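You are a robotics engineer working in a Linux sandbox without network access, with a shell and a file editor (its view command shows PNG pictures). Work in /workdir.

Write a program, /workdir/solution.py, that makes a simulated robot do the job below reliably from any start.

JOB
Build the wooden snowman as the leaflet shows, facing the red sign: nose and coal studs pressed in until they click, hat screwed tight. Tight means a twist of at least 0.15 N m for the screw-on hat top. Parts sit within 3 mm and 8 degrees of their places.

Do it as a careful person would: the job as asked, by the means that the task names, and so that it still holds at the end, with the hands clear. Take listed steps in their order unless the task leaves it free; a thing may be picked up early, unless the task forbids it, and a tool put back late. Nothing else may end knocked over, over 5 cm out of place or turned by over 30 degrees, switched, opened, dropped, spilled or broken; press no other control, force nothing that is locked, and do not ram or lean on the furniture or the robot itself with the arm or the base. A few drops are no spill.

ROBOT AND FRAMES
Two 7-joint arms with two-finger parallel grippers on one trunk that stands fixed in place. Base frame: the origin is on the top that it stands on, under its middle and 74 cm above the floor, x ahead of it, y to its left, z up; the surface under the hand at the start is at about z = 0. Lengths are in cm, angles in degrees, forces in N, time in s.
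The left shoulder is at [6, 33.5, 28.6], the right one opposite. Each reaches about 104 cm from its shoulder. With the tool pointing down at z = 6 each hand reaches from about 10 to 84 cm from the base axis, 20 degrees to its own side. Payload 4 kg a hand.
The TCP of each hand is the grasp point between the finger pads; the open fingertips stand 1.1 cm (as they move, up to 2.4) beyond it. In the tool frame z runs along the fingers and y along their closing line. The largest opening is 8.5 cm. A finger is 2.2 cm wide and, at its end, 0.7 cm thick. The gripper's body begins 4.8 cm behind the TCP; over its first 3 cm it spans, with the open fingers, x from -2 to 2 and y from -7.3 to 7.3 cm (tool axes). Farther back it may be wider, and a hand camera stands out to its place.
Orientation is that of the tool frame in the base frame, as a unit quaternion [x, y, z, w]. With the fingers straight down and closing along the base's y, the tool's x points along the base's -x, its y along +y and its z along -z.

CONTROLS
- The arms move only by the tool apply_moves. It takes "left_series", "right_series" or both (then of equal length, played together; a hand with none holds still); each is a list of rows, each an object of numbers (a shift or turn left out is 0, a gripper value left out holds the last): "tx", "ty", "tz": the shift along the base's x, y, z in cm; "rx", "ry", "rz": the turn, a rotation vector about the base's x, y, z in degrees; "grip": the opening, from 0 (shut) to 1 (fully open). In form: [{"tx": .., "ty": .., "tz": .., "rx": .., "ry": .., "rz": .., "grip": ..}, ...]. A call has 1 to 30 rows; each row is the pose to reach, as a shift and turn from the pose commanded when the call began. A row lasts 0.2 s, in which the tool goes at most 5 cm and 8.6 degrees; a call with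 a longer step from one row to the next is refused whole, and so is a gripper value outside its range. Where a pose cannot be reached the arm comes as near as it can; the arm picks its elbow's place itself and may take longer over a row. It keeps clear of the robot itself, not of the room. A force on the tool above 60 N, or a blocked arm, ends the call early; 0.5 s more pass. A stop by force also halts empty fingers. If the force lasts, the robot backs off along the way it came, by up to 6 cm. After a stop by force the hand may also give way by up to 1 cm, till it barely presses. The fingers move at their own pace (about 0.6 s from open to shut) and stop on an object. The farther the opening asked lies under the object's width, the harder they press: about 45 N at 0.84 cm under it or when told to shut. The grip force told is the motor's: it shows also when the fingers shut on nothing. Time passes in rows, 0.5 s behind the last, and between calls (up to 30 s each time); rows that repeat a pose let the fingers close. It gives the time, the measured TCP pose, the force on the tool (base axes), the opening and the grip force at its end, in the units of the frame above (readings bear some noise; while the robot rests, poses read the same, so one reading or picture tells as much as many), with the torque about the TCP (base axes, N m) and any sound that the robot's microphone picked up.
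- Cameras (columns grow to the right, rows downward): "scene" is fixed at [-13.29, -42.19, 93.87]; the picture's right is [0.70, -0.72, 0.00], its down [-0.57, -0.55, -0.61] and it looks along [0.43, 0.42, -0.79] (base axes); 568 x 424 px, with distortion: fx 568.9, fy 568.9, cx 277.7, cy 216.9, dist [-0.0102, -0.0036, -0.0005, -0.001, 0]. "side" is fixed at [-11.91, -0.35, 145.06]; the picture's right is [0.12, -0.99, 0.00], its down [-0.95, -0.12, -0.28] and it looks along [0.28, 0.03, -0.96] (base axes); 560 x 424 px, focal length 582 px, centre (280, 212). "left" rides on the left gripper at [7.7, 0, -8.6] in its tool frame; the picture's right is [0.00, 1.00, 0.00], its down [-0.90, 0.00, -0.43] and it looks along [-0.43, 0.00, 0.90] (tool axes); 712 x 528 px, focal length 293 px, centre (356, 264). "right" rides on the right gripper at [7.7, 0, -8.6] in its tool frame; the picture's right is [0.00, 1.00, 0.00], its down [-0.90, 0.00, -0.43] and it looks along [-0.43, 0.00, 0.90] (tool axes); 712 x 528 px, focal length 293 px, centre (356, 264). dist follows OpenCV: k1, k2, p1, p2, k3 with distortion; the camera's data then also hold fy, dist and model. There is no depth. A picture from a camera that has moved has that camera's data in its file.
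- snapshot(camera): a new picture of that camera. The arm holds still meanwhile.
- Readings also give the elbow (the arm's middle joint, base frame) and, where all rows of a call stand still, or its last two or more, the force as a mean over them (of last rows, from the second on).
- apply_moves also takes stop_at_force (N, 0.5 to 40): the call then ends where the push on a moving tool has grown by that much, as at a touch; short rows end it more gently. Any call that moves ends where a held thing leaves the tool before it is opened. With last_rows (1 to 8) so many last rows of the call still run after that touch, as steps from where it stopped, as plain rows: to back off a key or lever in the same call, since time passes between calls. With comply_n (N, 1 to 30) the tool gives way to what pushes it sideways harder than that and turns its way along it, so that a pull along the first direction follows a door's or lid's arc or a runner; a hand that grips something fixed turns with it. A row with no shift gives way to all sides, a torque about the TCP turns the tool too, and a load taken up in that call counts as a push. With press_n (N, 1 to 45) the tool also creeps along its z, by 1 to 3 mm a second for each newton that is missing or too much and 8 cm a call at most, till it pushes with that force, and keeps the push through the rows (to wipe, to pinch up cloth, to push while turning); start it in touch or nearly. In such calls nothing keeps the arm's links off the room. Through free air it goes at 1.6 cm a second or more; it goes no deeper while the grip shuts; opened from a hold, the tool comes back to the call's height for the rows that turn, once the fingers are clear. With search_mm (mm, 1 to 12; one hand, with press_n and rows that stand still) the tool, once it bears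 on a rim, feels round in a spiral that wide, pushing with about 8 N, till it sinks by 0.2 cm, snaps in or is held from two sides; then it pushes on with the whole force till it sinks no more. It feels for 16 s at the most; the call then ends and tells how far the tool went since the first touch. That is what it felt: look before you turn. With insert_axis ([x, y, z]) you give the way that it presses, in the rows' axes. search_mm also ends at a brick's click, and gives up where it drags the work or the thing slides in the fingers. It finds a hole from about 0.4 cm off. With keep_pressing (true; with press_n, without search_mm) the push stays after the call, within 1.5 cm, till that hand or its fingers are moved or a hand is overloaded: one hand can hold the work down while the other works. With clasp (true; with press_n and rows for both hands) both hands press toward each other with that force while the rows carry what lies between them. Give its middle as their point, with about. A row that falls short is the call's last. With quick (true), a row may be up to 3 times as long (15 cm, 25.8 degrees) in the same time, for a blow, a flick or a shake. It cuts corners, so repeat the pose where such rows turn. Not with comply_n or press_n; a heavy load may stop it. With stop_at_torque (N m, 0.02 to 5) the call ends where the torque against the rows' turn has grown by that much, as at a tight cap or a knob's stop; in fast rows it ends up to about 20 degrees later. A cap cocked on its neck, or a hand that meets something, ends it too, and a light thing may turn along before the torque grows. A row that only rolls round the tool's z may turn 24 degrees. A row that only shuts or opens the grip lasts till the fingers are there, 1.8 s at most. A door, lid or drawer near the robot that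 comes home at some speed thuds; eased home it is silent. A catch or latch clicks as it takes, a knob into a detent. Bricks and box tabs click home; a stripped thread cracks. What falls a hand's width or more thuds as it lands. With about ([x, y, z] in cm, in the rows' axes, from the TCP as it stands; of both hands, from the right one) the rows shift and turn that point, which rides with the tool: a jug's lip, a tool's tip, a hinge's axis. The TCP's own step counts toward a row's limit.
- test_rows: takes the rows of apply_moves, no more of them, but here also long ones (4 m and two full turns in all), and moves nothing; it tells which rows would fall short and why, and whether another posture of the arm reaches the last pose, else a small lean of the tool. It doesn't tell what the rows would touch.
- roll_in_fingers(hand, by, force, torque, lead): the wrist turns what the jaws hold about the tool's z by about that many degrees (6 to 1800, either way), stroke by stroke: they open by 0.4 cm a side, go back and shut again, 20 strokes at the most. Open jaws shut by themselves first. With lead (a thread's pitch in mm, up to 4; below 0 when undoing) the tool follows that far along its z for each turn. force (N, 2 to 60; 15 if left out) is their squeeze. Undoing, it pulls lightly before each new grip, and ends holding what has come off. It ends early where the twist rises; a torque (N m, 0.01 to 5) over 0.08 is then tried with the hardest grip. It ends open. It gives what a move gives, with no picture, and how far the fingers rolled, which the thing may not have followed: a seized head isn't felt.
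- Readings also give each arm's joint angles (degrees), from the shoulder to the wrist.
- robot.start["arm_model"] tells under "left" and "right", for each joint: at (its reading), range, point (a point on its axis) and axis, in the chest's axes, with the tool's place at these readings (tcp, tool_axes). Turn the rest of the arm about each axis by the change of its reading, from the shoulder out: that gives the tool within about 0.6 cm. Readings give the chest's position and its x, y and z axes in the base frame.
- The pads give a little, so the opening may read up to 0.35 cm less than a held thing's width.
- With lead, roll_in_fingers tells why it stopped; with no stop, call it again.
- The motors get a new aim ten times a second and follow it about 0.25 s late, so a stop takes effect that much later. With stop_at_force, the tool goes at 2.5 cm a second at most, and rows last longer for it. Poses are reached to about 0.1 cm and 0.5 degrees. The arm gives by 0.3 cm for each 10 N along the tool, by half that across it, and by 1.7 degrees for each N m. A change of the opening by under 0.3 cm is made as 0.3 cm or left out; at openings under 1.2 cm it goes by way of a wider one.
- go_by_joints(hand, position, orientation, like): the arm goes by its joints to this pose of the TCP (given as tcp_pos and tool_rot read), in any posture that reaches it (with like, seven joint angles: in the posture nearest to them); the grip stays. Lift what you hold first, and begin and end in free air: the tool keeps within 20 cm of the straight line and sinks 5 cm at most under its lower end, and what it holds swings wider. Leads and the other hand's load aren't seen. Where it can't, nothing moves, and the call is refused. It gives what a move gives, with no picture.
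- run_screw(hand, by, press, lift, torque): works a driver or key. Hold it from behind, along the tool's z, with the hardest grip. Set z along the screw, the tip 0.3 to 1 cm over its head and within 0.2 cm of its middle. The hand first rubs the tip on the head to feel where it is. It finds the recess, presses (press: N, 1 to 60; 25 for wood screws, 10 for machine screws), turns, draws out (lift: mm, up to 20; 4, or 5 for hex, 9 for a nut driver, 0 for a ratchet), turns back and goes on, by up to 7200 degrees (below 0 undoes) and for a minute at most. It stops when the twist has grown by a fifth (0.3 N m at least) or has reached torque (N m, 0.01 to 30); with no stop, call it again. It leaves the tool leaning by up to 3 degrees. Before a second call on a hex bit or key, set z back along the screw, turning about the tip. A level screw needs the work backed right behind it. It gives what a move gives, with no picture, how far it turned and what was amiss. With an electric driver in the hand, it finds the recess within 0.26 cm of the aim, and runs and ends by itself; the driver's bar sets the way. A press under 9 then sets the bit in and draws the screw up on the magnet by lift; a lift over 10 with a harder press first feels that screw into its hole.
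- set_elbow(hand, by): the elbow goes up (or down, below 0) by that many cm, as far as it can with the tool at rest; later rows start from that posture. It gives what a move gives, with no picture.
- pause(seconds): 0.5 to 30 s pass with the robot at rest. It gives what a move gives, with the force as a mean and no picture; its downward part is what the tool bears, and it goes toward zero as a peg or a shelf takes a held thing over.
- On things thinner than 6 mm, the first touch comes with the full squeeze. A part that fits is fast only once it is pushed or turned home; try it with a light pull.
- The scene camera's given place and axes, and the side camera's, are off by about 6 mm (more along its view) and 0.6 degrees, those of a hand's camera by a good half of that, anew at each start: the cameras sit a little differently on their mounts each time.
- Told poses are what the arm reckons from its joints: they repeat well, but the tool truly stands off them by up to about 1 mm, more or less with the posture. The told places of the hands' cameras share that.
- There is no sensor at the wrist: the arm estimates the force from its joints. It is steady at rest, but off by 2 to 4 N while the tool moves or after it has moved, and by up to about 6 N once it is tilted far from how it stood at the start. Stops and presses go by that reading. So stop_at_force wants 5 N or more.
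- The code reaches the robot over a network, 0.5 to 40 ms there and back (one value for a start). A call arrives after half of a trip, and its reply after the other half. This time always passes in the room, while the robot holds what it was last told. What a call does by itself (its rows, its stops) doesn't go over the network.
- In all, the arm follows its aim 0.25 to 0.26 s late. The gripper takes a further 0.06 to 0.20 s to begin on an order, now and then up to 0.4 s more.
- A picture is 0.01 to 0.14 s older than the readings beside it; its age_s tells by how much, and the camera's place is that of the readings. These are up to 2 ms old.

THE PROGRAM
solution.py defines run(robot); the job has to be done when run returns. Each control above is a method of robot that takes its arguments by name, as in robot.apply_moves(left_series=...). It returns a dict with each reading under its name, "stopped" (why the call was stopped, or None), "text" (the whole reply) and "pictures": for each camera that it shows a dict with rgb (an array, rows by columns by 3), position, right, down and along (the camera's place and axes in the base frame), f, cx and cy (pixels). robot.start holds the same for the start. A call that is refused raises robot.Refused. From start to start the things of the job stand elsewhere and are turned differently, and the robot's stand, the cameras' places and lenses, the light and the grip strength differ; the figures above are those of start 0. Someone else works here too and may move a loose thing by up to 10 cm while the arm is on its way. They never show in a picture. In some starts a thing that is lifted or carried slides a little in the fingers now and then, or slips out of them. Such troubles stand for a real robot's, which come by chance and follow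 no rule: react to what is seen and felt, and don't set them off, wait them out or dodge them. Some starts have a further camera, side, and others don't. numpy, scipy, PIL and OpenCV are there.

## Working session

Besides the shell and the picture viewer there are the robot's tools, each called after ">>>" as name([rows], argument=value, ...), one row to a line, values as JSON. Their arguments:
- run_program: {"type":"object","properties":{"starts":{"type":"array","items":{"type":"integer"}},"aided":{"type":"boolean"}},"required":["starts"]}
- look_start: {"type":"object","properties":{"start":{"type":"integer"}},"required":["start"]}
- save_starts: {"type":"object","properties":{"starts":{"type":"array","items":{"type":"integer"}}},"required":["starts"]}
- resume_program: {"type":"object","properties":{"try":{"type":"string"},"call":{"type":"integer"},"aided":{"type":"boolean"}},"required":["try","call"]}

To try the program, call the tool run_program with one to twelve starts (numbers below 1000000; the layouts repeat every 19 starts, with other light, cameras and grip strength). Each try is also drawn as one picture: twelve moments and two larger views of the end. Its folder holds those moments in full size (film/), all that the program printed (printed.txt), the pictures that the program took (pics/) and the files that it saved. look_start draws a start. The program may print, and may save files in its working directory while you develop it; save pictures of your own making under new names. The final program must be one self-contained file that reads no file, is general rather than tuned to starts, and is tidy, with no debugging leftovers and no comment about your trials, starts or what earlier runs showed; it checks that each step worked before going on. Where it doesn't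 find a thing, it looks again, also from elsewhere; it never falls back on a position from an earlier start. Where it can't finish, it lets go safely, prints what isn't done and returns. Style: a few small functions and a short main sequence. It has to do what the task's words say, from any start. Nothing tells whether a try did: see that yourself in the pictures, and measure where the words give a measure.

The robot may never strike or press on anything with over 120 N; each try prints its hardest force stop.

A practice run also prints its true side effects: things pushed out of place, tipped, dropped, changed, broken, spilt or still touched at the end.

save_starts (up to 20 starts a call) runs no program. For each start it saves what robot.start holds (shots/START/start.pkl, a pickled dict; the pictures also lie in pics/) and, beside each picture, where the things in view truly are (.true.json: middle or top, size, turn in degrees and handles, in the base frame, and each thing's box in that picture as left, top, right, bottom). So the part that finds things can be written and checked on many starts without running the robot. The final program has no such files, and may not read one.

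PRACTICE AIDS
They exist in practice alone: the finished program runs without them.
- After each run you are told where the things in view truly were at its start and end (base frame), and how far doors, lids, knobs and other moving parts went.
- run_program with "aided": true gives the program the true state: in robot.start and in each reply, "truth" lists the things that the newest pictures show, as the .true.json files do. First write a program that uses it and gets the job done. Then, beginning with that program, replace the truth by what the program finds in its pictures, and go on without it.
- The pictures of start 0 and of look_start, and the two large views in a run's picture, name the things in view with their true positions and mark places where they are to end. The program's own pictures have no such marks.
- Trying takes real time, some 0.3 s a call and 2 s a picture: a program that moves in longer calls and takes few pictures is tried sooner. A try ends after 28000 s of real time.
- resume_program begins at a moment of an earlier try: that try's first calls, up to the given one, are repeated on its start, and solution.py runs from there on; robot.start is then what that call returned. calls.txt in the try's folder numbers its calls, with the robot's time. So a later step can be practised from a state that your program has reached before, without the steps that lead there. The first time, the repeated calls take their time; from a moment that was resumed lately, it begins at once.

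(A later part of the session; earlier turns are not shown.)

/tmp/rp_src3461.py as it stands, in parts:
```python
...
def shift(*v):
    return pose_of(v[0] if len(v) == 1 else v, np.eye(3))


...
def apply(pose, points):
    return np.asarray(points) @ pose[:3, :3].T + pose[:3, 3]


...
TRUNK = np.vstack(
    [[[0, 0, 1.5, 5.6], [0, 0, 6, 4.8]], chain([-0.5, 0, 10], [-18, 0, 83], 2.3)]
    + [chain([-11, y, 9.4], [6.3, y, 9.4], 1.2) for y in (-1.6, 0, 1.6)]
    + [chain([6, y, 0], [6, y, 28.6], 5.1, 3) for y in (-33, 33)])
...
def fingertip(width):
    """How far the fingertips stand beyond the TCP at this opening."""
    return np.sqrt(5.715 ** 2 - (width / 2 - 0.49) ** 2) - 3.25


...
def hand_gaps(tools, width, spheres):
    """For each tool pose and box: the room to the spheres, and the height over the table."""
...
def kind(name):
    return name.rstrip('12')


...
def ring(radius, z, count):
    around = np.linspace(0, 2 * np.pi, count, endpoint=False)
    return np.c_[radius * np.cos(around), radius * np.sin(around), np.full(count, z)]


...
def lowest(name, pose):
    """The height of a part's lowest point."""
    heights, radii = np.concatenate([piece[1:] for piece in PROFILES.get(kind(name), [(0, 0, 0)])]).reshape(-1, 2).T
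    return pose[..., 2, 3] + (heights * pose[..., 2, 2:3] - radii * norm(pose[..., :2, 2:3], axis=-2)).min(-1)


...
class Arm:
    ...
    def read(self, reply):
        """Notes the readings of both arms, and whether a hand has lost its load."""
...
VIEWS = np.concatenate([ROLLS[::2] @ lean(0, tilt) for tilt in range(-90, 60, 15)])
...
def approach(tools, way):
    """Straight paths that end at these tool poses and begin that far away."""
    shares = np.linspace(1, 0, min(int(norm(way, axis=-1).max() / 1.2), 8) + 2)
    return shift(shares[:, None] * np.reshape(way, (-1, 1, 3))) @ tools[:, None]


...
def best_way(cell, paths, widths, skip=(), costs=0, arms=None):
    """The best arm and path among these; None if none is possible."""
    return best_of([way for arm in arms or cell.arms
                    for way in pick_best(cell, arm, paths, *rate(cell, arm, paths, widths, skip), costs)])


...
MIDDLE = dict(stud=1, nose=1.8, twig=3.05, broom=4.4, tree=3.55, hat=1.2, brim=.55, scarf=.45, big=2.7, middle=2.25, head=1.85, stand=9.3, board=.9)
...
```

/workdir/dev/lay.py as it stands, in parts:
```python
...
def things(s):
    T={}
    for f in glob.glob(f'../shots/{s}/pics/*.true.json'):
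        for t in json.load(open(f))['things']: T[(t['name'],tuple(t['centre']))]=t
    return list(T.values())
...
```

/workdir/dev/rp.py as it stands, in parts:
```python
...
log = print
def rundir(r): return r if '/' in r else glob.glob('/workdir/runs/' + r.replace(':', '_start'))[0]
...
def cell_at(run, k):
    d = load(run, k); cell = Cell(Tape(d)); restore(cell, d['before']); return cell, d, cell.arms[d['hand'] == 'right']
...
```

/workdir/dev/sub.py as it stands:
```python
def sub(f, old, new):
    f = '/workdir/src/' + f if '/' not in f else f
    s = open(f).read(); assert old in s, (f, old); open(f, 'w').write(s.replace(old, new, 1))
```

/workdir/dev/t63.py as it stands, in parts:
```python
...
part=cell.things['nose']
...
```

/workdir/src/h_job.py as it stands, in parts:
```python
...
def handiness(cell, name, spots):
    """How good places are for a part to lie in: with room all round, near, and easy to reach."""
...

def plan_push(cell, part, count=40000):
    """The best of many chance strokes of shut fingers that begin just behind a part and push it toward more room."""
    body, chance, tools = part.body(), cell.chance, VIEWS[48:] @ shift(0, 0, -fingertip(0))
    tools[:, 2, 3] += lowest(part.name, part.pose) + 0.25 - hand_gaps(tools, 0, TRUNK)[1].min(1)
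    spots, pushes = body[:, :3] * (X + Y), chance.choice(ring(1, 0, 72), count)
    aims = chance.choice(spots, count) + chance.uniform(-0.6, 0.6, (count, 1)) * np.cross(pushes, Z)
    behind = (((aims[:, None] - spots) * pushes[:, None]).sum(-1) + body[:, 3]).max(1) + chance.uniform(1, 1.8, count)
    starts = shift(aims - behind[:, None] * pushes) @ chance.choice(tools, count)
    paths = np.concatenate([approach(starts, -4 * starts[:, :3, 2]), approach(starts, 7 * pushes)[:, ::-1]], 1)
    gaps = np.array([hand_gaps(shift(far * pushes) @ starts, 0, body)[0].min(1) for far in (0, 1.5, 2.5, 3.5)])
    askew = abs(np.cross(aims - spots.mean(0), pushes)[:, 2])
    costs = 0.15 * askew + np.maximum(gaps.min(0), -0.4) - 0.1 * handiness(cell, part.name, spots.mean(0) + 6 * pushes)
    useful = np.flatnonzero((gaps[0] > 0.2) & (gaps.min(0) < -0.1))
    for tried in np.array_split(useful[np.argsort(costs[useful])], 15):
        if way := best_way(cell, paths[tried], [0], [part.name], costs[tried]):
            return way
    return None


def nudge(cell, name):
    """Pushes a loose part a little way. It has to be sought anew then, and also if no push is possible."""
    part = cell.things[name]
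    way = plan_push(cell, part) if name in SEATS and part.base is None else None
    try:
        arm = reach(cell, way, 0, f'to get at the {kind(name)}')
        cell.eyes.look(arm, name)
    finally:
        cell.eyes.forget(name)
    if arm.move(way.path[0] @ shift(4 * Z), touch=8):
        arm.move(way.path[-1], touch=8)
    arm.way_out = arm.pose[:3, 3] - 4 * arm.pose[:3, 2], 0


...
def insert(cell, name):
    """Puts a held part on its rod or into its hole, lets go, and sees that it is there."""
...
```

```bash
cd /workdir/dev; export OMP_NUM_THREADS=1; cat > t64.py <<'E'
import rp, re, resource
from rp import *
rp.log=lambda *a:None
for run in sys.argv[1:]:
    L=open(rundir(run)+'/log.txt').read().split('\n'); name=None; n=0
    for l in L:
        if l.startswith('>> nudge'): name=l.split()[2]
        m=re.match(r'\[\d+\] look (\d+) \w+ (\w+)',l)
        if m and name and m[2]==name and n<2:
            cell,d,arm=cell_at(run,int(m[1])); part=cell.things[name]; n+=1
            for a in cell.arms: a.way_out=None
            t=time.time(); w=plan_push(cell,part)
            print(run,m[1],name,apply(part.pose,MIDDLE[kind(name)]*Z),'push',w and (w.arm.hand,round(w.value,2),apply(w.path[0],(4+fingertip(0))*Z),w.path[-1][:3,3]-apply(w.path[0],4*Z),w.path[-1][:3,2]),'%.1fs'%(time.time()-t),resource.getrusage(0).ru_maxrss//1024,'MB'); name=None
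E
python t64.py 033:435 033:438 032:419 032:424 032:426 032:421; sed -n '955,1000p' ../runs/033_start438/log.txt | grep -v go_by | grep -v ' plan ' | cut -c1-200
```

```text
033:435 101 stud2 [39.56 14.29  0.72] push ('right', np.float64(1.27), array([39.59, 12.04,  0.81]), array([ 1.22,  6.89, -0.  ]), array([-0.35,  0.35, -0.87])) 10.0s 1455 MB
033:435 129 nose [ 5.57 -2.43  0.54] push ('left', np.float64(0.58), array([6.84, 0.24, 1.13]), array([-2.39, -6.58,  0.  ]), array([-0.84,  0.22, -0.5 ])) 10.0s 1455 MB
033:438 94 nose [ 6.44 -6.6   0.61] push ('left', np.float64(1.53), array([ 5.91, -4.82,  1.01]), array([ 0.61, -6.97, -0.  ]), array([-0.68, -0.18, -0.71])) 4.5s 1455 MB
033:438 101 nose [ 6.82 -6.25  0.6 ] push ('right', np.float64(1.64), array([ 6.29, -4.46,  1.  ]), array([ 0.61, -6.97, -0.  ]), array([-0.68, -0.18, -0.71])) 3.9s 1455 MB
032:419 91 nose [ 6.43 -6.56  0.59] push ('left', np.float64(1.53), array([ 5.9 , -4.78,  0.99]), array([ 0.61, -6.97,  0.  ]), array([-0.68, -0.18, -0.71])) 5.7s 1455 MB
032:419 98 nose [ 6.9  -6.04  0.61] push ('right', np.float64(1.65), array([ 6.37, -4.25,  1.01]), array([ 0.61, -6.97,  0.  ]), array([-0.68, -0.18, -0.71])) 5.1s 1455 MB
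032:424 15 tree [23.75 12.25  1.21] push ('left', np.float64(1.84), array([26.54, 15.9 ,  0.87]), array([-4.5 , -5.36, -0.  ]), array([-0.43, -0.25, -0.87])) 18.4s 2106 MB
032:424 118 nose [30.59 23.13  2.52] push ('right', np.float64(-1.05), array([29.02, 21.08,  3.1 ]), array([3.5 , 6.06, 0.  ]), array([ 0.84,  0.22, -0.5 ])) 10.2s 2106 MB
032:426 93 stud2 [31.41 11.18  0.77] push ('right', np.float64(1.29), array([30.37, 13.3 ,  1.09]), array([ 2.39, -6.58,  0.  ]), array([ 0.68,  0.18, -0.71])) 10.6s 2106 MB
032:421 105 stud2 [ 38.7  -24.71   0.63] push ('right', np.float64(1.05), array([ 40.13, -22.55,   0.73]), array([-1.22, -6.89,  0.  ]), array([-0.5 ,  0.  , -0.87])) 12.4s 2106 MB
>> nudge nose
   way to get at the nose left 0.98 z [-0.43  0.25 -0.87] x [ 0.75 -0.43 -0.5 ]
[596] look 94 left nose
     see nose * 1 0.90 0.01 55 0.93
     err nose[ 0.12 -0.06  0.08]-4
[597] 1287s apply l [ 4.45 -8.97  2.99] F [ 2.3 -0.8 -2.5] w 0.0 [ 75  51  -2  93 -23  59 -30] {'stop_at_force': 8}   
[598] 1290s apply l [11.09 -6.55  3.01] F [ 1.7  0.6 -2.4] w 0.0 [ 68  50  -1  94 -20  62 -25] {'stop_at_force': 8}   
!! set_aside the nose could not be gripped as it lay
[599] 1292s apply l [12.89 -7.58  6.45] F [ 2.5 -0.6 -1.1] w 0.0 [ 67  48   0  90 -19  68 -26]    
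>> search nose
>> survey
   way to look there left 0.99 z [ 0. -0. -1.] x [-0.97  0.26 -0.  ]
[602] look 95 left
   way to look there left 0.82 z [-0.25 -0.07 -0.97] x [-0.93 -0.25  0.26]
```

```bash
cd /workdir/dev; export OMP_NUM_THREADS=1; cat > /tmp/e3.py <<'E'
import sys,re; sys.path.insert(0,'/workdir/dev')
from sub import sub
s=open('/workdir/src/h_job.py').read()
old=s[s.index('def plan_push'):s.index('def nudge')]
new='''def plan_push(cell, part, count=4000):
    """The best of many chance strokes of shut fingers that begin just behind a part and push it toward more room."""
    body, chance, tools = part.body(), cell.chance, VIEWS[48:] @ shift(0, 0, -fingertip(0))
    tools[:, 2, 3] += lowest(part.name, part.pose) + 0.25 - hand_gaps(tools, 0, TRUNK)[1].min(1)
    for _ in range(12):
        spots, pushes = body[:, :3] * (X + Y), chance.choice(ring(1, 0, 72), count)
        aims = chance.choice(spots, count) + chance.uniform(-0.6, 0.6, (count, 1)) * np.cross(pushes, Z)
        behind = (((aims[:, None] - spots) * pushes[:, None]).sum(-1) + body[:, 3]).max(1) + chance.uniform(1, 1.8, count)
        starts = shift(aims - behind[:, None] * pushes) @ chance.choice(tools, count)
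        paths = np.concatenate([approach(starts, -4 * starts[:, :3, 2]), approach(starts, 7 * pushes)[:, ::-1]], 1)
        gaps = np.array([hand_gaps(shift(far * pushes) @ starts, 0, body)[0].min(1) for far in (0, 1.5, 2.5, 3.5)])
        askew, useful = abs(np.cross(aims - spots.mean(0), pushes)[:, 2]), (gaps[0] > 0.2) & (gaps.min(0) < -0.1)
        costs = 0.15 * askew + np.maximum(gaps.min(0), -0.4) - 0.1 * handiness(cell, part.name, spots.mean(0) + 6 * pushes)
        if way := best_way(cell, paths[useful], [0], [part.name], costs[useful]):
            return way
    return None


'''
sub('h_job.py',old,new)
E
python /tmp/e3.py; python t64.py 033:435 033:438 032:419 032:424 032:426 032:421 | cut -c1-230
```

```text
033:435 101 stud2 [39.56 14.29  0.72] push ('right', np.float64(1.3), array([39.28, 12.25,  0.81]), array([ 1.22,  6.89, -0.  ]), array([-0.35,  0.35, -0.87])) 11.0s 880 MB
033:435 129 nose [ 5.57 -2.43  0.54] push ('left', np.float64(0.52), array([6.87, 0.42, 1.13]), array([-1.81, -6.76,  0.  ]), array([-0.61,  0.61, -0.5 ])) 3.2s 880 MB
033:438 94 nose [ 6.44 -6.6   0.61] push ('left', np.float64(1.44), array([ 3.26, -7.67,  0.52]), array([ 6.58,  2.39, -0.  ]), array([-0.13,  0.22, -0.97])) 3.3s 880 MB
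033:438 101 nose [ 6.82 -6.25  0.6 ] push ('right', np.float64(1.43), array([ 7.51, -3.71,  1.  ]), array([-2.96, -6.34, -0.  ]), array([-0.71,  0.  , -0.71])) 3.6s 880 MB
032:419 91 nose [ 6.43 -6.56  0.59] push ('left', np.float64(1.41), array([ 3.25, -7.63,  0.5 ]), array([6.58, 2.39, 0.  ]), array([-0.13,  0.22, -0.97])) 3.6s 880 MB
032:419 98 nose [ 6.9  -6.04  0.61] push ('right', np.float64(1.43), array([ 7.77, -4.03,  1.19]), array([-1.81, -6.76,  0.  ]), array([-0.87,  0.  , -0.5 ])) 3.6s 880 MB
032:424 15 tree [23.75 12.25  1.21] push ('left', np.float64(1.79), array([27.4 , 15.19,  0.87]), array([-5.36, -4.5 ,  0.  ]), array([-0.48, -0.13, -0.87])) 13.5s 880 MB
032:424 118 nose [30.59 23.13  2.52] push ('left', np.float64(-0.68), array([33.59, 22.79,  2.93]), array([-6.06,  3.5 ,  0.  ]), array([-0.5 , -0.5 , -0.71])) 9.6s 1299 MB
032:426 93 stud2 [31.41 11.18  0.77] push ('right', np.float64(1.34), array([32.79, 12.44,  0.86]), array([-6.06, -3.5 ,  0.  ]), array([-0.43,  0.25, -0.87])) 11.2s 1299 MB
032:421 105 stud2 [ 38.7  -24.71   0.63] push ('right', np.float64(1.11), array([ 40.11, -22.28,   0.73]), array([-1.22, -6.89,  0.  ]), array([-0.48,  0.13, -0.87])) 1.9s 1299 MB
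```

```bash
cd /workdir/dev; export OMP_NUM_THREADS=1; sed -i 's/def plan_push(cell, part, count=4000):/def plan_push(cell, part, count=1800):/; s/    for _ in range(12):\n        spots/XX/' ../src/h_job.py; python - <<'E'
import sys; sys.path.insert(0,'/workdir/dev')
from sub import sub
sub('h_job.py',"    for _ in range(12):\n        spots, pushes","    for _ in range(25):\n        spots, pushes")
E
python t64.py 033:435 033:438 032:424 032:426 | cut -c1-230; ./build.sh dev; python dry.py 9 | tail -5; cat build.sh
```

```text
033:435 101 stud2 [39.56 14.29  0.72] push ('left', np.float64(1.12), array([39.53, 11.42,  0.81]), array([ 1.22,  6.89, -0.  ]), array([-0.  , -0.5 , -0.87])) 4.6s 473 MB
033:435 129 nose [ 5.57 -2.43  0.54] push ('left', np.float64(0.12), array([ 7.71, -0.72,  0.95]), array([-4.02, -5.73,  0.  ]), array([-0.71,  0.  , -0.71])) 1.4s 473 MB
033:438 94 nose [ 6.44 -6.6   0.61] push ('left', np.float64(1.43), array([ 3.26, -7.87,  0.52]), array([ 6.34,  2.96, -0.  ]), array([-0.13,  0.22, -0.97])) 1.3s 473 MB
033:438 101 nose [ 6.82 -6.25  0.6 ] push ('right', np.float64(1.38), array([ 7.46, -3.95,  1.  ]), array([-3.5 , -6.06, -0.  ]), array([-0.71,  0.  , -0.71])) 1.4s 473 MB
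032:424 15 tree [23.75 12.25  1.21] push ('left', np.float64(1.76), array([27.56, 14.79,  0.61]), array([-5.73, -4.02, -0.  ]), array([-0.25,  0.07, -0.97])) 4.7s 473 MB
032:424 118 nose [30.59 23.13  2.52] push ('left', np.float64(-0.65), array([33.26, 22.67,  3.1 ]), array([-5.73,  4.02,  0.  ]), array([-0.43, -0.75, -0.5 ])) 2.8s 651 MB
032:426 93 stud2 [31.41 11.18  0.77] push ('right', np.float64(1.35), array([33.23, 11.95,  0.59]), array([-5.36, -4.5 ,  0.  ]), array([-0.18,  0.18, -0.97])) 5.1s 651 MB
2112 lines
== layout 9
the snowman is built
   sim 1069 cpu 51 aside {'stand': 1} unreach 0 trees 1 pics 143 high []
#!/bin/bash
# build.sh dev|final
cd /workdir
python - "$1" <<'PY'
import glob,sys
s='\n\n'.join(open(f).read().strip('\n')+'\n' for f in sorted(glob.glob('src/[a-z]_*.py')))
if sys.argv[1]=='dev': s+=open('dev/log.py').read()
else: s=''.join(l for l in s.splitlines(True) if '# DEBUG' not in l)
compile(s,'solution.py','exec'); open('solution.py','w').write(s); print(len(s.splitlines()),'lines')
PY
```

```bash
cd /workdir; cat src/a_geom.py src/f_1look.py src/f_2find.py
```

```text
"""Builds the wooden snowman of the leaflet, one part at a time, by the two hand cameras.

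Lengths are in cm and angles in degrees; a pose is a 4 x 4 matrix in the base frame.
Every part has its own z along its axis, and the stand and the balls face along their x.
"""
import copy
import itertools
from collections import Counter, namedtuple
from functools import partial

import cv2
import numpy as np
from numpy.linalg import inv, norm
from scipy.spatial.transform import Rotation


class Trouble(Exception):
    """A step did not go as it should."""


# ---------------------------------------------------------------- poses

X, Y, Z = np.eye(3)
SAME = np.eye(4)


def unit(v):
    return np.asarray(v, float) / (norm(v, axis=-1, keepdims=True) + 1e-12)


def pose_of(place, axes):
    pose = np.zeros(np.broadcast_shapes(np.shape(place)[:-1], np.shape(axes)[:-2]) + (4, 4))
    pose[..., :3, :3], pose[..., :3, 3], pose[..., 3, 3] = axes, place, 1
    return pose


def shift(*v):
    return pose_of(v[0] if len(v) == 1 else v, np.eye(3))


def turn(axis, degrees):
    vector = np.multiply.outer(np.asarray(degrees, float), axis)
    axes = Rotation.from_rotvec(vector.reshape(-1, 3), degrees=True).as_matrix()
    return pose_of(np.zeros(3), axes.reshape(vector.shape + (3,)))


def apply(pose, points):
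    return np.asarray(points) @ pose[:3, :3].T + pose[:3, 3]


def carried(poses, points):
    return points @ poses[:, :3, :3].swapaxes(1, 2) + poses[:, None, :3, 3]


def rotation_vector(pose):
    return Rotation.from_matrix(pose[..., :3, :3]).as_rotvec(degrees=True)


def heading(v):
    return np.degrees(np.arctan2(v[1], v[0]))


def angle(a, b):
    return np.degrees(np.arccos(np.clip(unit(a) @ unit(b), -1, 1)))


def differ(a, b, cm, degrees):
    return norm(a[:3, 3] - b[:3, 3]) > cm or norm(rotation_vector(a @ inv(b))) > degrees


def lean(yaw, tilt):
    """The tool pointing down, then tilted; a positive tilt lowers its camera."""
    return turn(Z, yaw) @ turn(Y, 180 - np.asarray(tilt))


def chain(a, b, radius, gap=None):
    """Spheres (x, y, z, radius) along a line."""
    count = int(norm(np.subtract(b, a)) / (gap or radius)) + 2
    return np.c_[np.linspace(a, b, count), np.full(count, radius)]


def placed(pose, spheres):
    return np.c_[apply(pose, spheres[:, :3]), spheres[:, 3]]


# ---------------------------------------------------------------- how things look

Piece = namedtuple('Piece', 'colour points facing', defaults=[None])
Patch = namedtuple('Patch', 'far thing piece pixels', defaults=[None])
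MOUNT = shift(CAMERA) @ turn(Y, -25.5) @ turn(Z, 90)
BEAD = np.vstack([ring(np.cos(up), np.sin(up), 8) for up in np.linspace(-1.3, 1.3, 5)])

# Each colour against the table's: mean and spread of log(red / green), log(blue / green) and log(green).
COLOURS = dict(
    table=((0, 0, -.05), (.04, .035, .28)),
    white=((.2, .09, .15), (.045, .06, .22)),
    grey=((.19, .11, -.5), (.05, .06, .2)),
    black=((.09, .06, -1.22), (.1, .08, .32)),
    red=((1.15, .15, -1), (.38, .07, .55)),
    orange=((.76, -.48, -.35), (.1, .18, .3)),
    wood=((.39, -.2, -.15), (.06, .07, .38)),
    brown=((.47, -.33, -1.1), (.12, .12, .28)),
    bark=((.43, -.11, -.75), (.06, .045, .18)),
    straw=((.37, -.53, -.4), (.07, .13, .3)),
    fir=((-.38, -.27, -.55), (.14, .07, .28)))
# No edge shows against the same colour, but wood on wood has one, and black on the fingers has none.
MERGES = dict(wood=(), black=('black', 'limb'))


def block(*sides):
    return np.array(np.meshgrid(*sides), float).reshape(len(sides), -1).T


def turned(colour, *profile):
    return Piece(colour, np.vstack([ring(r, z, int(20 + 5 * r)) for z, r in np.reshape(profile, (-1, 2))]))


def spot(pose, radius):
    return Piece('hole', apply(pose, ring(radius, 0, 16)), pose[:3, 2])


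def shapes():
    """The convex pieces of each thing, with the marks that are on them."""
    shape = {name: [turned(*piece) for piece in pieces] for name, pieces in PROFILES.items()}
    shape['board'] = [Piece('wood', block((-10.5, 10.5), (-5.2, 5.2), (0, PLATE)))]
    shape['leaflet'] = [Piece('white', apply(LEAFLET, block((-21, 21), (-14.85, 14.85), 0)))]
    shape['stand'] += [Piece('red', block((4.16, 5.84), (-3.04, 3.04), PLATE), Z)]
    shape['stand'] += [spot(shift(*SEATS[name].pose[:2, 3], PLATE - .05), .33) for name in ('broom', 'tree')]
    for ball, (_, height) in BALLS.items():
        shape[ball] += [spot(socket(ball) @ shift(-.09 * Z), .33)]
        shape[ball] += [spot(end @ shift(-.16 * Z), .47) for end in (shift(height * Z), turn(Y, 180))]
    shape['middle'] += [spot(socket('middle', yaw, 35) @ shift(-.09 * Z), .33) for yaw in (90, -90)]
    shape['head'] += [spot(socket('head', yaw, 24), .2) for yaw in (24, -24)]
    return shape


SHAPES = shapes()


def balanced(rgb, table):
    """The picture in shares of the table's colour, and that colour; the old one where little table shows."""
    pixels = rgb[::4, ::4].reshape(-1, 3) + 1.0
    red, green, blue = pixels.T
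    cloth = pixels[(abs(red / green - 0.8) < 0.11) & (abs(blue / green - 0.84) < 0.1) & (green > 70)]
    if len(cloth) > 1000:
        table = np.median(cloth[cloth[:, 1] >= np.median(cloth[:, 1])], axis=0)
    return cv2.GaussianBlur((rgb / table).astype(np.float32), (0, 0), 0.6), table


def likeness(image, glare):
    """How surely (0 to 255) each pixel has each colour; in a glare it may be redder than it looks.

    Shaded white and glossy black look grey, brown in the light looks like bark, and a hole is a dark dip.
    """
    red, green, blue = np.moveaxis(np.log(image + 0.08), -1, 0)
    odds = {}
    for name, (mean, spread) in COLOURS.items():
        tones = np.where(glare, np.maximum(red - green, mean[0]), red - green), blue - green, green
        misfit = sum(((tone - m) / s) ** 2 for tone, m, s in zip(tones, mean, spread))
        odds[name] = (1 + misfit / 6) ** -4.5 / np.float32(np.prod(spread))
    total = sum(odds.values()) + 0.05
    like = {name: odds[name] / total for name in odds}
    dip = cv2.morphologyEx(green, cv2.MORPH_BLACKHAT, np.ones((27, 27)))
    dark = np.clip(-4 * (green + 1), 0, 1) * (red > green)
    like.update(white=like['white'] + 0.7 * like['grey'],
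                black=np.maximum(like['black'] + 0.7 * (like['grey'] + like['brown']), dark),
                steel=like['white'] + like['grey'] + like['black'], orange=like['orange'] + like['brown'],
                wood=like['wood'] + like['brown'] + like['bark'] + like['straw'], brown=like['brown'] + like['bark'],
                hole=np.clip(2 * dip - 0.4, 0, 1))
    return {name: (255 * share).round().astype(np.uint8) for name, share in like.items()}


def sample(image, pixels):
    """An image's values at places given as (column, row)."""
    flat = np.reshape(pixels, (-1, 2)).astype(np.float32)
    rows = np.resize(flat, (len(flat) // 512 + 1, 512, 2))
    values = cv2.remap(image, rows, None, cv2.INTER_NEAREST if image.dtype == np.int16 else cv2.INTER_LINEAR)
    return values.reshape(-1, *image.shape[2:])[:len(flat)].reshape(np.shape(pixels)[:-1] + image.shape[2:])


def sunk(cell, thing):
    """The height on a thing's axis up to which its rod or peg is hidden in other things."""
    if thing.name == 'stand':
        return max((SEATS[name].pose[2, 3] + length(name) for name, part in cell.things.items()
                    if part.base is thing and name in ON_ROD), default=0)
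    if thing.base and thing.name not in ON_ROD and SEATS[thing.name].base in cell.things:
        offset = (inv(cell.seat(thing.name)) @ thing.pose)[:3, 3]
        return (SEATS[thing.name].depth - offset[2]) * (norm(offset[:2]) < 0.6)
    on_board = thing.base is None and kind(thing.name) in ON_BOARD and thing.pose[2, 2] > 0.9
    return PLATE - thing.pose[2, 3] if on_board else 0


def layers_of(cell, thing, eye):
    """A thing's pieces where they are, with their distances; wide flat ones count as behind all else."""
    pose, floor, layers = thing.pose, sunk(cell, thing), []
    for colour, points, facing in SHAPES[kind(thing.name)]:
        if facing is not None:
            if unit(eye - apply(pose, points[0])) @ pose[:3, :3] @ facing > 0.35 and cell.eyes.roll_doubt(thing) < 15:
                layers.append(Patch(layers[0].far - 0.001, thing, Piece(colour, apply(pose, points), facing)))
            continue
        wide = np.ptp(points[:, 0]) > 12
        if wide or points[:, 2].max() > floor:
            points = apply(pose, points if wide else np.maximum(points, [-np.inf, -np.inf, floor]))
            layers.append(Patch(norm(points.mean(0) - eye) + 100 * wide, thing, Piece(colour, points)))
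    return layers


class Picture:
    """What a hand's camera saw, and where the robot's limbs were then."""

    def __init__(self, cell, arm, lens):
        shot = cell.robot.snapshot(camera=arm.hand)['pictures'][arm.hand]
        self.arm, self.error, self.lens = arm, arm.local, lens
        self.joints = {each: each.joints for each in cell.arms}
        self.tool = pose_of(shot['position'], np.transpose([shot['right'], shot['down'], shot['along']])) @ inv(MOUNT)
        self.focus, self.centre = shot['f'], np.array([shot['cx'], shot['cy']]) - 0.5
        self.image, lens.table = balanced(shot['rgb'], lens.table)
        self.like = likeness(self.image, shot['rgb'][..., 0] >= 250)
        arm.bias = shift(self.tool[:3, 3] - arm.reading[:3, 3])
        self.limbs = [sphere[:3] + sphere[3] * BEAD for sphere in TRUNK]
        for each in cell.arms:
            _, elbow, wrist = forward(each.hand, each.joints)
            self.limbs += [apply(each.pose, box[:3] + block(*[(-half, half) for half in box[3:6] + box[6]]))
                           for box in hand_boxes(each.width)[:9 if each is arm else None]]
            places = np.r_[np.linspace(shoulder(each.hand), elbow, 8), np.linspace(elbow, wrist, 6)]
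            self.limbs += [place + 5.5 * BEAD for place in places]
        self.draw(cell)

    def project(self, points):
        """Pixels and depths."""
        local = apply(inv(self.camera), points)
        return local[..., :2] / np.maximum(local[..., 2:], 0.3) * self.focus + self.centre, local[..., 2]

    def within(self, pixels, depths):
        return (abs(pixels - self.centre) < self.centre - 4).all(-1) & (depths > 7)

    def in_front(self, points):
        """A convex piece without what lies behind the camera."""
        depths = (points - self.eye) @ self.camera[:3, 2] - 1.5
        front = depths > 0
        shares = depths[front, None, None] / (depths[front, None, None] - depths[~front, None])
        return np.r_[points[front], (points[front, None] + shares * (points[~front] - points[front, None])).reshape(-1, 3)]

    def draw(self, cell):
        """Lists the known pieces from back to front, and works out which of them each pixel should show."""
        self.camera = self.tool @ self.error @ self.lens.local
        self.eye = self.camera[:3, 3]
        layers = [Patch(norm(points.mean(0) - self.eye), None, Piece('limb', points)) for points in self.limbs]
        layers += [layer for thing in cell.things.values() for layer in layers_of(cell, thing, self.eye)]
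        self.patches, self.shown = [Patch(np.inf, None, Piece('table', None))], np.zeros(self.image.shape[:2], np.int16)
        for layer in sorted(layers, key=lambda layer: -layer.far):
            piece = layer.piece._replace(points=self.in_front(layer.piece.points))
            pixels = self.project(piece.points)[0]
            if len(pixels) and (pixels.max(0) > 0).all() and (pixels.min(0) < 2 * self.centre).all():
                outline = cv2.convexHull(np.clip(pixels, -9000, 9000).round().astype(np.int32))
                cv2.fillConvexPoly(self.shown, outline, len(self.patches))
                if layer.thing is None:
                    cv2.polylines(self.shown, [outline], True, len(self.patches), 5)
                self.patches.append(layer._replace(piece=piece, pixels=pixels))

    def explained(self, colour):
        """Which patches may show that colour."""
        alike = (colour, 'limb') + ('brown', 'hole') * (colour == 'black')
        return np.array([False] + [patch.piece.colour in alike for patch in self.patches[1:]])

    def evidence(self, colour, points):
        """How much of a colour shows at these points, and whether that tells anything about something new there."""
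        pixels, depths = self.project(points)
        far = np.array([0 if patch.thing and patch.thing.name == 'leaflet' else patch.far for patch in self.patches])
        far[self.explained(colour)] = 0
        plain = far[sample(self.shown, pixels)] > norm(points - self.eye, axis=-1)
        return sample(self.like[colour], pixels) / 255, plain & self.within(pixels, depths)

    def showing(self, thing, points):
        """The pixels of these points, and whether that thing (None: the table) should show there."""
        pixels, depths = self.project(points)
        own = np.array([patch.thing is thing and patch.piece.colour != 'limb' for patch in self.patches])
        return pixels, own[sample(self.shown, pixels)] & self.within(pixels, depths)

    def colouring(self, thing, colours=tuple(COLOURS)):
        """Whether enough of a thing should show to judge it, and what shares of that have its colours and the table's."""
        area = whole = own = bare = 1e-9
        for index, patch in enumerate(self.patches):
            if patch.thing is thing and patch.piece.colour in colours:
                there = self.shown == index
                area, whole = area + there.sum(), whole + cv2.contourArea(cv2.convexHull(patch.pixels.astype(np.float32)))
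                own, bare = own + self.like[patch.piece.colour][there].sum(), bare + self.like['table'][there].sum()
        return area > 30 + 0.2 * whole and norm(thing.pose[:3, 3] - self.eye) > 9, own / area / 255, bare / area / 255

    def rim(self, index):
        """Points on a patch's outline that are in plain view, with their pixels and outward directions."""
        patch = self.patches[index]
        loop = cv2.convexHull(patch.pixels.astype(np.float32), returnPoints=False)[:, 0]
        loop = np.r_[loop, loop[0]]
        sides = np.diff(patch.pixels[loop], axis=0)
        gone = np.r_[0, np.cumsum(norm(sides, axis=1))]
        at = np.linspace(0, gone[-1], int(np.clip(gone[-1] / 3, 10, 150)) + 2)[1:-1]
        points = np.transpose([np.interp(at, gone, column) for column in patch.piece.points[loop].T])
        out = unit(sides[np.clip(np.searchsorted(gone, at) - 1, 0, len(sides) - 1)] @ [[0, -1], [1, 0]])
        pixels, depths = self.project(points)
        inner, outer = sample(self.shown, pixels - 1.5 * out), sample(self.shown, pixels + 2.5 * out)
        merging = np.array([other.piece.colour in MERGES.get(patch.piece.colour, [patch.piece.colour])
                            for other in self.patches])
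        clear = (inner == index) & (outer < index) & ~merging[outer] & self.within(pixels, depths)
        return points[clear], pixels[clear], out[clear]

    def edges(self, colour, pixels, out, reach):
        """How far out from each pixel that colour ends, within a reach, and how plain the edge is."""
        steps = np.arange(-reach.max() - 3, reach.max() + 3.1, 0.5)
        line = pixels[:, None] + steps[:, None] * out[:, None]
        image, like, steps = sample(self.image, line), sample(self.like[colour], line) / 255, steps[6:-6]
        slope = norm(image[:, 7:-5] ** 2 - image[:, 5:-7] ** 2, axis=-1)
        contrast = norm(np.sqrt(image[:, 8:-4] + 0.05) - np.sqrt(image[:, 4:-8] + 0.05), axis=-1)
        ends = (like[:, :-12] + like[:, 2:-10] - like[:, 10:-2] - like[:, 12:]) / 2
        peak = np.pad((slope[:, 1:-1] >= slope[:, :-2]) & (slope[:, 1:-1] >= slope[:, 2:]), ((0, 0), (1, 1)))
        plain = peak * np.minimum(contrast / 0.2, 1) * np.clip(ends + 0.35, 0, 1)
        best = np.argmax(plain * np.exp(-(steps / reach[:, None]) ** 2) * (1 + contrast), axis=1)
        before, top, after = (slope[np.arange(len(best)), np.clip(best + i, 0, len(steps) - 1)] for i in (-1, 0, 1))
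        nudge = np.clip((after - before) / (4 * top - 2 * before - 2 * after + 1e-6), -1, 1)
        return steps[best] + 0.5 * nudge, plain[np.arange(len(best)), best]
# ---------------------------------------------------------------- finding things

COMPASS = ring(1, 0, 12)[:, :2].T
ALONG = np.array([[.17], [.5], [.83]])
Find = namedtuple('Find', 'merit pose base', defaults=[None])
CONVINCING = 2.5


def sketch(name, floor):
    """A thing's rough look above a height on its axis: one piece for each colour, the widest first."""
    shape, pieces = SHAPES[kind(name)], []
    for colour in dict.fromkeys(piece.colour for piece in shape if piece.colour in COLOURS):
        points = np.vstack([piece.points for piece in shape if piece.colour == colour])
        points = points[np.unique(np.argmax(points @ np.r_[BEAD, apply(turn(Z, 22), BEAD)].T, axis=0))]
        pieces.append(Piece(colour, np.maximum(points, [-np.inf, -np.inf, floor])))
    return sorted(pieces, key=lambda piece: -np.ptp(piece.points[:, 0]))


def agreement(pictures, pieces, poses, play):
    """For each pose: how much of its outline has the right colour inside and not outside."""
    seen, right = np.full(len(poses), 1e-6), np.zeros(len(poses))
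    for colour, points, _ in pieces:
        points = carried(poses, points)
        middle = (points.max(1) + points.min(1))[:, None, None] / 2
        for picture in pictures:
            extremes = np.argmax(picture.project(points)[0] @ COMPASS, axis=1)
            corners = np.take_along_axis(points, extremes[..., None], 1)[:, :, None]
            sides, sight = np.roll(corners, -1, 1) - corners, picture.eye - middle
            scale, out = picture.focus / norm(sight, axis=-1), np.cross(unit(sight), sides)
            rim, weight, out = corners + ALONG * sides, norm(out, axis=-1) * scale / len(ALONG), unit(out)
            room = ((corners - middle) * out).sum(-1)
            margin = play * np.minimum(room, 6) + 1.1 / scale
            inner, usable = picture.evidence(colour, rim - np.minimum(margin, room)[..., None] * out)
            outer, also = picture.evidence(colour, rim + margin[..., None] * out)
            weight = weight * usable * also
            seen, right = seen + weight.sum((1, 2)), right + (weight * inner * (1 - outer)).sum((1, 2))
    return (right / seen - 0.25) * seen ** 0.4


def best_guess(judge, guesses, spread, posed):
    """Breeds from the guesses whose poses are judged best, with ever less play."""
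    chance = np.random.default_rng(len(guesses))
    for play in np.geomspace(0.45, 0.05, 11):
        merit = judge(posed(guesses), play)
        order = np.argsort(-merit)
        best = Find(merit[order[0]], posed(guesses[order[:1]])[0])
        guesses = np.tile(guesses[np.resize(order, 16)], (10, 1))
        guesses[16:] += chance.normal(0, 2 * play, guesses[16:].shape) * spread
    return best


def ground(cell, places):
    """The height of what a thing would rest on there."""
    level = np.zeros(len(places))
    if 'stand' in cell.things:
        level[norm(places[:, :2] - cell.things['stand'].pose[:2, 3], axis=1) < DISC] = PLATE
    if 'board' in cell.things:
        level[(abs(apply(inv(cell.things['board'].pose), places)[:, :2]) < [10.5, 5.2]).all(1)] = PLATE
    return level


def blobs(pictures, colour, points, size):
    """The indices of the points where the pictures show that colour, but not all round it."""
    def vote(places):
        like, usable = np.swapaxes([picture.evidence(colour, places) for picture in pictures], 0, 1)
        return (like * usable).sum(0) / (usable.sum(0) + 0.3)
    votes = vote(points)
    likely = np.flatnonzero(votes > 0.3)
    votes = votes[likely] - vote(points[likely, None] + ring(0.9 * size, 0, 6)).mean(1)
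    return likely[np.argsort(-votes)[:min((votes > 0.2).sum(), 100)]]


def openness(pictures, poses):
    """The share of bare table round each pose where nothing known hides it. It is low for a spot on a strange thing."""
    seen = bare = 3
    for picture in pictures:
        pixels, open_table = picture.showing(None, carried(poses, Z[None]) * (X + Y) + ring(2.8, 0, 12))
        seen, bare = seen + open_table.sum(1), bare + (open_table * sample(picture.like['table'], pixels)).sum(1) / 255
    return bare / seen


def resting(cell, pictures, name, tilt):
    """The best pose that the pictures offer for a thing that rests at about that tilt; a long one may lean on an edge."""
    standing_in = kind(name) in ON_BOARD and not tilt
    pieces = sketch(name, SEATS[name].depth if standing_in else 0)
    colour, points, _ = pieces[name == 'brim' and not tilt]
    middle, size = points.mean(0), np.ptp(pieces[0].points[:, 0])

    def posed(guesses):
        return shift(guesses[:, :3]) @ grounded(name, turn(Z, guesses[:, 3]) @ turn(Y, guesses[:, 4]) @ shift(-middle))

    def judge(poses, play):
        return agreement(pictures, pieces, poses, play) * (openness(pictures, poses) if name in PUSH_FITS else 1)

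    step = min(0.3 * size, 3)
    places = block(np.arange(-3, 70, step), np.arange(-62, 62, step), 0)
    places[:, 2] = 0.4 if standing_in else ground(cell, places) * (name in SEATS)
    places = places[blobs(pictures, colour, places + apply(posed(np.array([[0, 0, 0, 0, tilt]]))[0], middle), size)]
    lying = tilt % 180 > 0
    yaws = range(-120, -59, 10) if name == 'leaflet' else range(0, 360, 20) if lying or name not in SEATS else [180]
    slopes = (0, -20, 24) if lying and length(name) > 5 else [0]
    guesses = np.array([[x, y, 0 if slope else z, yaw, tilt + slope] for x, y, z in places for yaw in yaws for slope in slopes])
    if not len(guesses):
        return Find(0, None)
    find = best_guess(judge, guesses, (step / 2, step / 2, 0, 10 * (len(yaws) > 1), 4 * lying), posed)
    if name == 'stand':
        find = best_guess(judge, block(*find.pose[:2, 3], 0, range(0, 360, 5), 0), (.3, .3, 0, 5, 0), posed)
    return find._replace(merit=find.merit * (1.1 if tilt == FALLS.get(kind(name), [0])[0] else 1))


def seated(cell, pictures, name):
    """The best pose that the pictures offer for a part on its rod or in its hole."""
    def posed(guesses):
        return cell.seat(name) @ shift(abs(guesses[:, :1]) * Z) @ turn(X, guesses[:, 1]) @ turn(Y, guesses[:, 2])
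    loose = name not in ON_ROD
    judge = partial(agreement, pictures, sketch(name, loose * SEATS[name].depth))
    find = best_guess(judge, block(np.arange(0, 1, 0.2), 0, 0), [0.15, 5 * loose, 5 * loose], posed)
    return find._replace(merit=1.2 * find.merit, base=cell.things[SEATS[name].base])


def gripped(pictures, part):
    """The best pose in the hand that the pictures offer for a part that has slid between the fingers."""
    def posed(guesses):
        return part.base.pose @ shift(guesses[:, :3]) @ turn(Y, guesses[:, 3]) @ part.local
    judge = partial(agreement, pictures, sketch(part.name, 0))
    find = best_guess(judge, block(range(-5, 6), 0, range(-6, 5), (-30, 0, 30)), (.5, 0, .5, 12), posed)
    return inv(part.base.pose) @ find.pose


def locate(cell, pictures, name, handled):
    finds = [resting(cell, pictures, name, tilt) for tilt in FALLS.get(kind(name), [0])]
    if handled and name in SEATS and SEATS[name].base in cell.things:
        finds.append(seated(cell, pictures, name))
    log('   locate', name, *['%.1f' % f.merit for f in finds])  # DEBUG
    return max(finds, key=lambda find: find.merit)


def darkness(pictures, ball, poses):
    """For each pose of a ball and each of its marks: how plainly a hole shows there; below 0 where none does."""
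    marks = SHAPES[ball.name][1:]
    places = carried(poses, np.array([mark.points.mean(0) for mark in marks]))
    outward, total = np.array([mark.facing for mark in marks]) @ poses[:, :3, :3].swapaxes(1, 2), 0
    for picture in pictures:
        pixels, own = picture.showing(ball, places)
        scale = picture.focus / norm(picture.eye - places[0, 0])
        middle, around = (cv2.GaussianBlur(picture.like['hole'] / np.float32(255), (0, 0), cm * scale) for cm in (0.12, 0.45))
        facing = np.clip(4 * (unit(picture.eye - places) * outward).sum(-1) - 1.2, 0, 1)
        total += own * facing * (sample(middle - around, pixels) - 0.22)
    return total


def orientation(pictures, ball):
    """A ball's pose by its marks, an upright one if in doubt; and whether any other front fits them plainly worse."""
    half, around = BALLS[ball.name][1] / 2 * Z, range(0, 360, 10)
    searches = [(block(range(0, 360, 4), tilt, 0), [2, 0, 0]) for tilt in (0, 180)]
    searches = searches[:1] if ball.base else searches + [(block(around, range(25, 156, 10), around), [5, 5, 5])]

    def posed(guesses):
        first, tilt, last = guesses.T
        return shift(apply(ball.pose, half)) @ turn(Z, first) @ turn(Y, tilt) @ turn(Z, last) @ shift(-half)

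    def best(barred_front):
        def judge(poses, _):
            merit = darkness(pictures, ball, poses).sum(1)
            return merit + (poses[:, 2, 2] > 0.999) * (0.2 * merit + 0.15) - 9 * (poses[:, :3, 0] @ barred_front > 0.85)
        return max((best_guess(judge, *each, posed) for each in searches), key=lambda find: find.merit)

    find = best(np.zeros(3))
    rival = best(find.pose[:3, 0])
    log('   orient', ball.name, '%.2f %.2f' % (find.merit, rival.merit), darkness(pictures, ball, find.pose[None])[0])  # DEBUG
    return find.pose, find.merit > rival.merit + 0.12


def is_reversed(picture, hat):
    """Whether the hat's dark thread shows in what is taken for its top, or is missing in what is taken for its foot."""
    facing = unit(picture.eye - apply(hat.pose, length('hat') / 2 * Z)) @ hat.pose[:3, 2]
    pixels, own = picture.showing(hat, apply(hat.pose, np.array([ring(r, length('hat') * (facing > 0), 12) for r in (.2, .9)])))
    middle, around = np.median(sample(picture.image, pixels)[..., 1], axis=1)
    return abs(facing) > 0.4 and own.all() and (middle < 0.4 * around) == (facing > 0)


def clutter(cell, pictures):
    """Spheres for the wall behind the leaflet, and for places that show neither bare table nor a known thing."""
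    places, seen, bare = block(range(14, 71, 2), range(-72, 73, 2), 0), False, False
    for picture in pictures:
        picture.draw(cell)
        pixels, open_table = picture.showing(None, places[:, None] + ring(1.2, 0, 5))
        seen |= open_table.all(1)
        bare |= (open_table * sample(picture.like['table'], pixels)).max(1) > 12
    taken = places[seen & ~bare]
    taken = taken[np.unique(taken // 4, axis=0, return_index=True)[1]]
    wall = apply(cell.things['leaflet'].pose, 18 * Y) if 'leaflet' in cell.things else 48 * X
    return np.r_[np.c_[taken + 4 * Z, np.full(len(taken), 4)], [[*wall + 1000 * X + 30 * Z, 1000]]]
```

```bash
cd /workdir; dev/build.sh final; grep -n 'DEBUG\|log(\|truth\|open(' solution.py | head; awk 'length>126' solution.py | wc -l; python -m pyflakes solution.py 2>&1 | head -5; python -c "
import importlib.util,sys
s=importlib.util.spec_from_file_location('s','solution.py'); m=importlib.util.module_from_spec(s); s.loader.exec_module(m); print(m.run)"; rm -rf __pycache__; cp solution.py /tmp/solution_034.py; rm -rf /tmp/src_034; cp -r src /tmp/src_034
```

```text
1988 lines
522:# Each colour against the table's: mean and spread of log(red / green), log(blue / green) and log(green).
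584:    red, green, blue = np.moveaxis(np.log(image + 0.08), -1, 0)
2
python3.13: No module named pyflakes
<function run at 0x7fcfb69e09a0>
```

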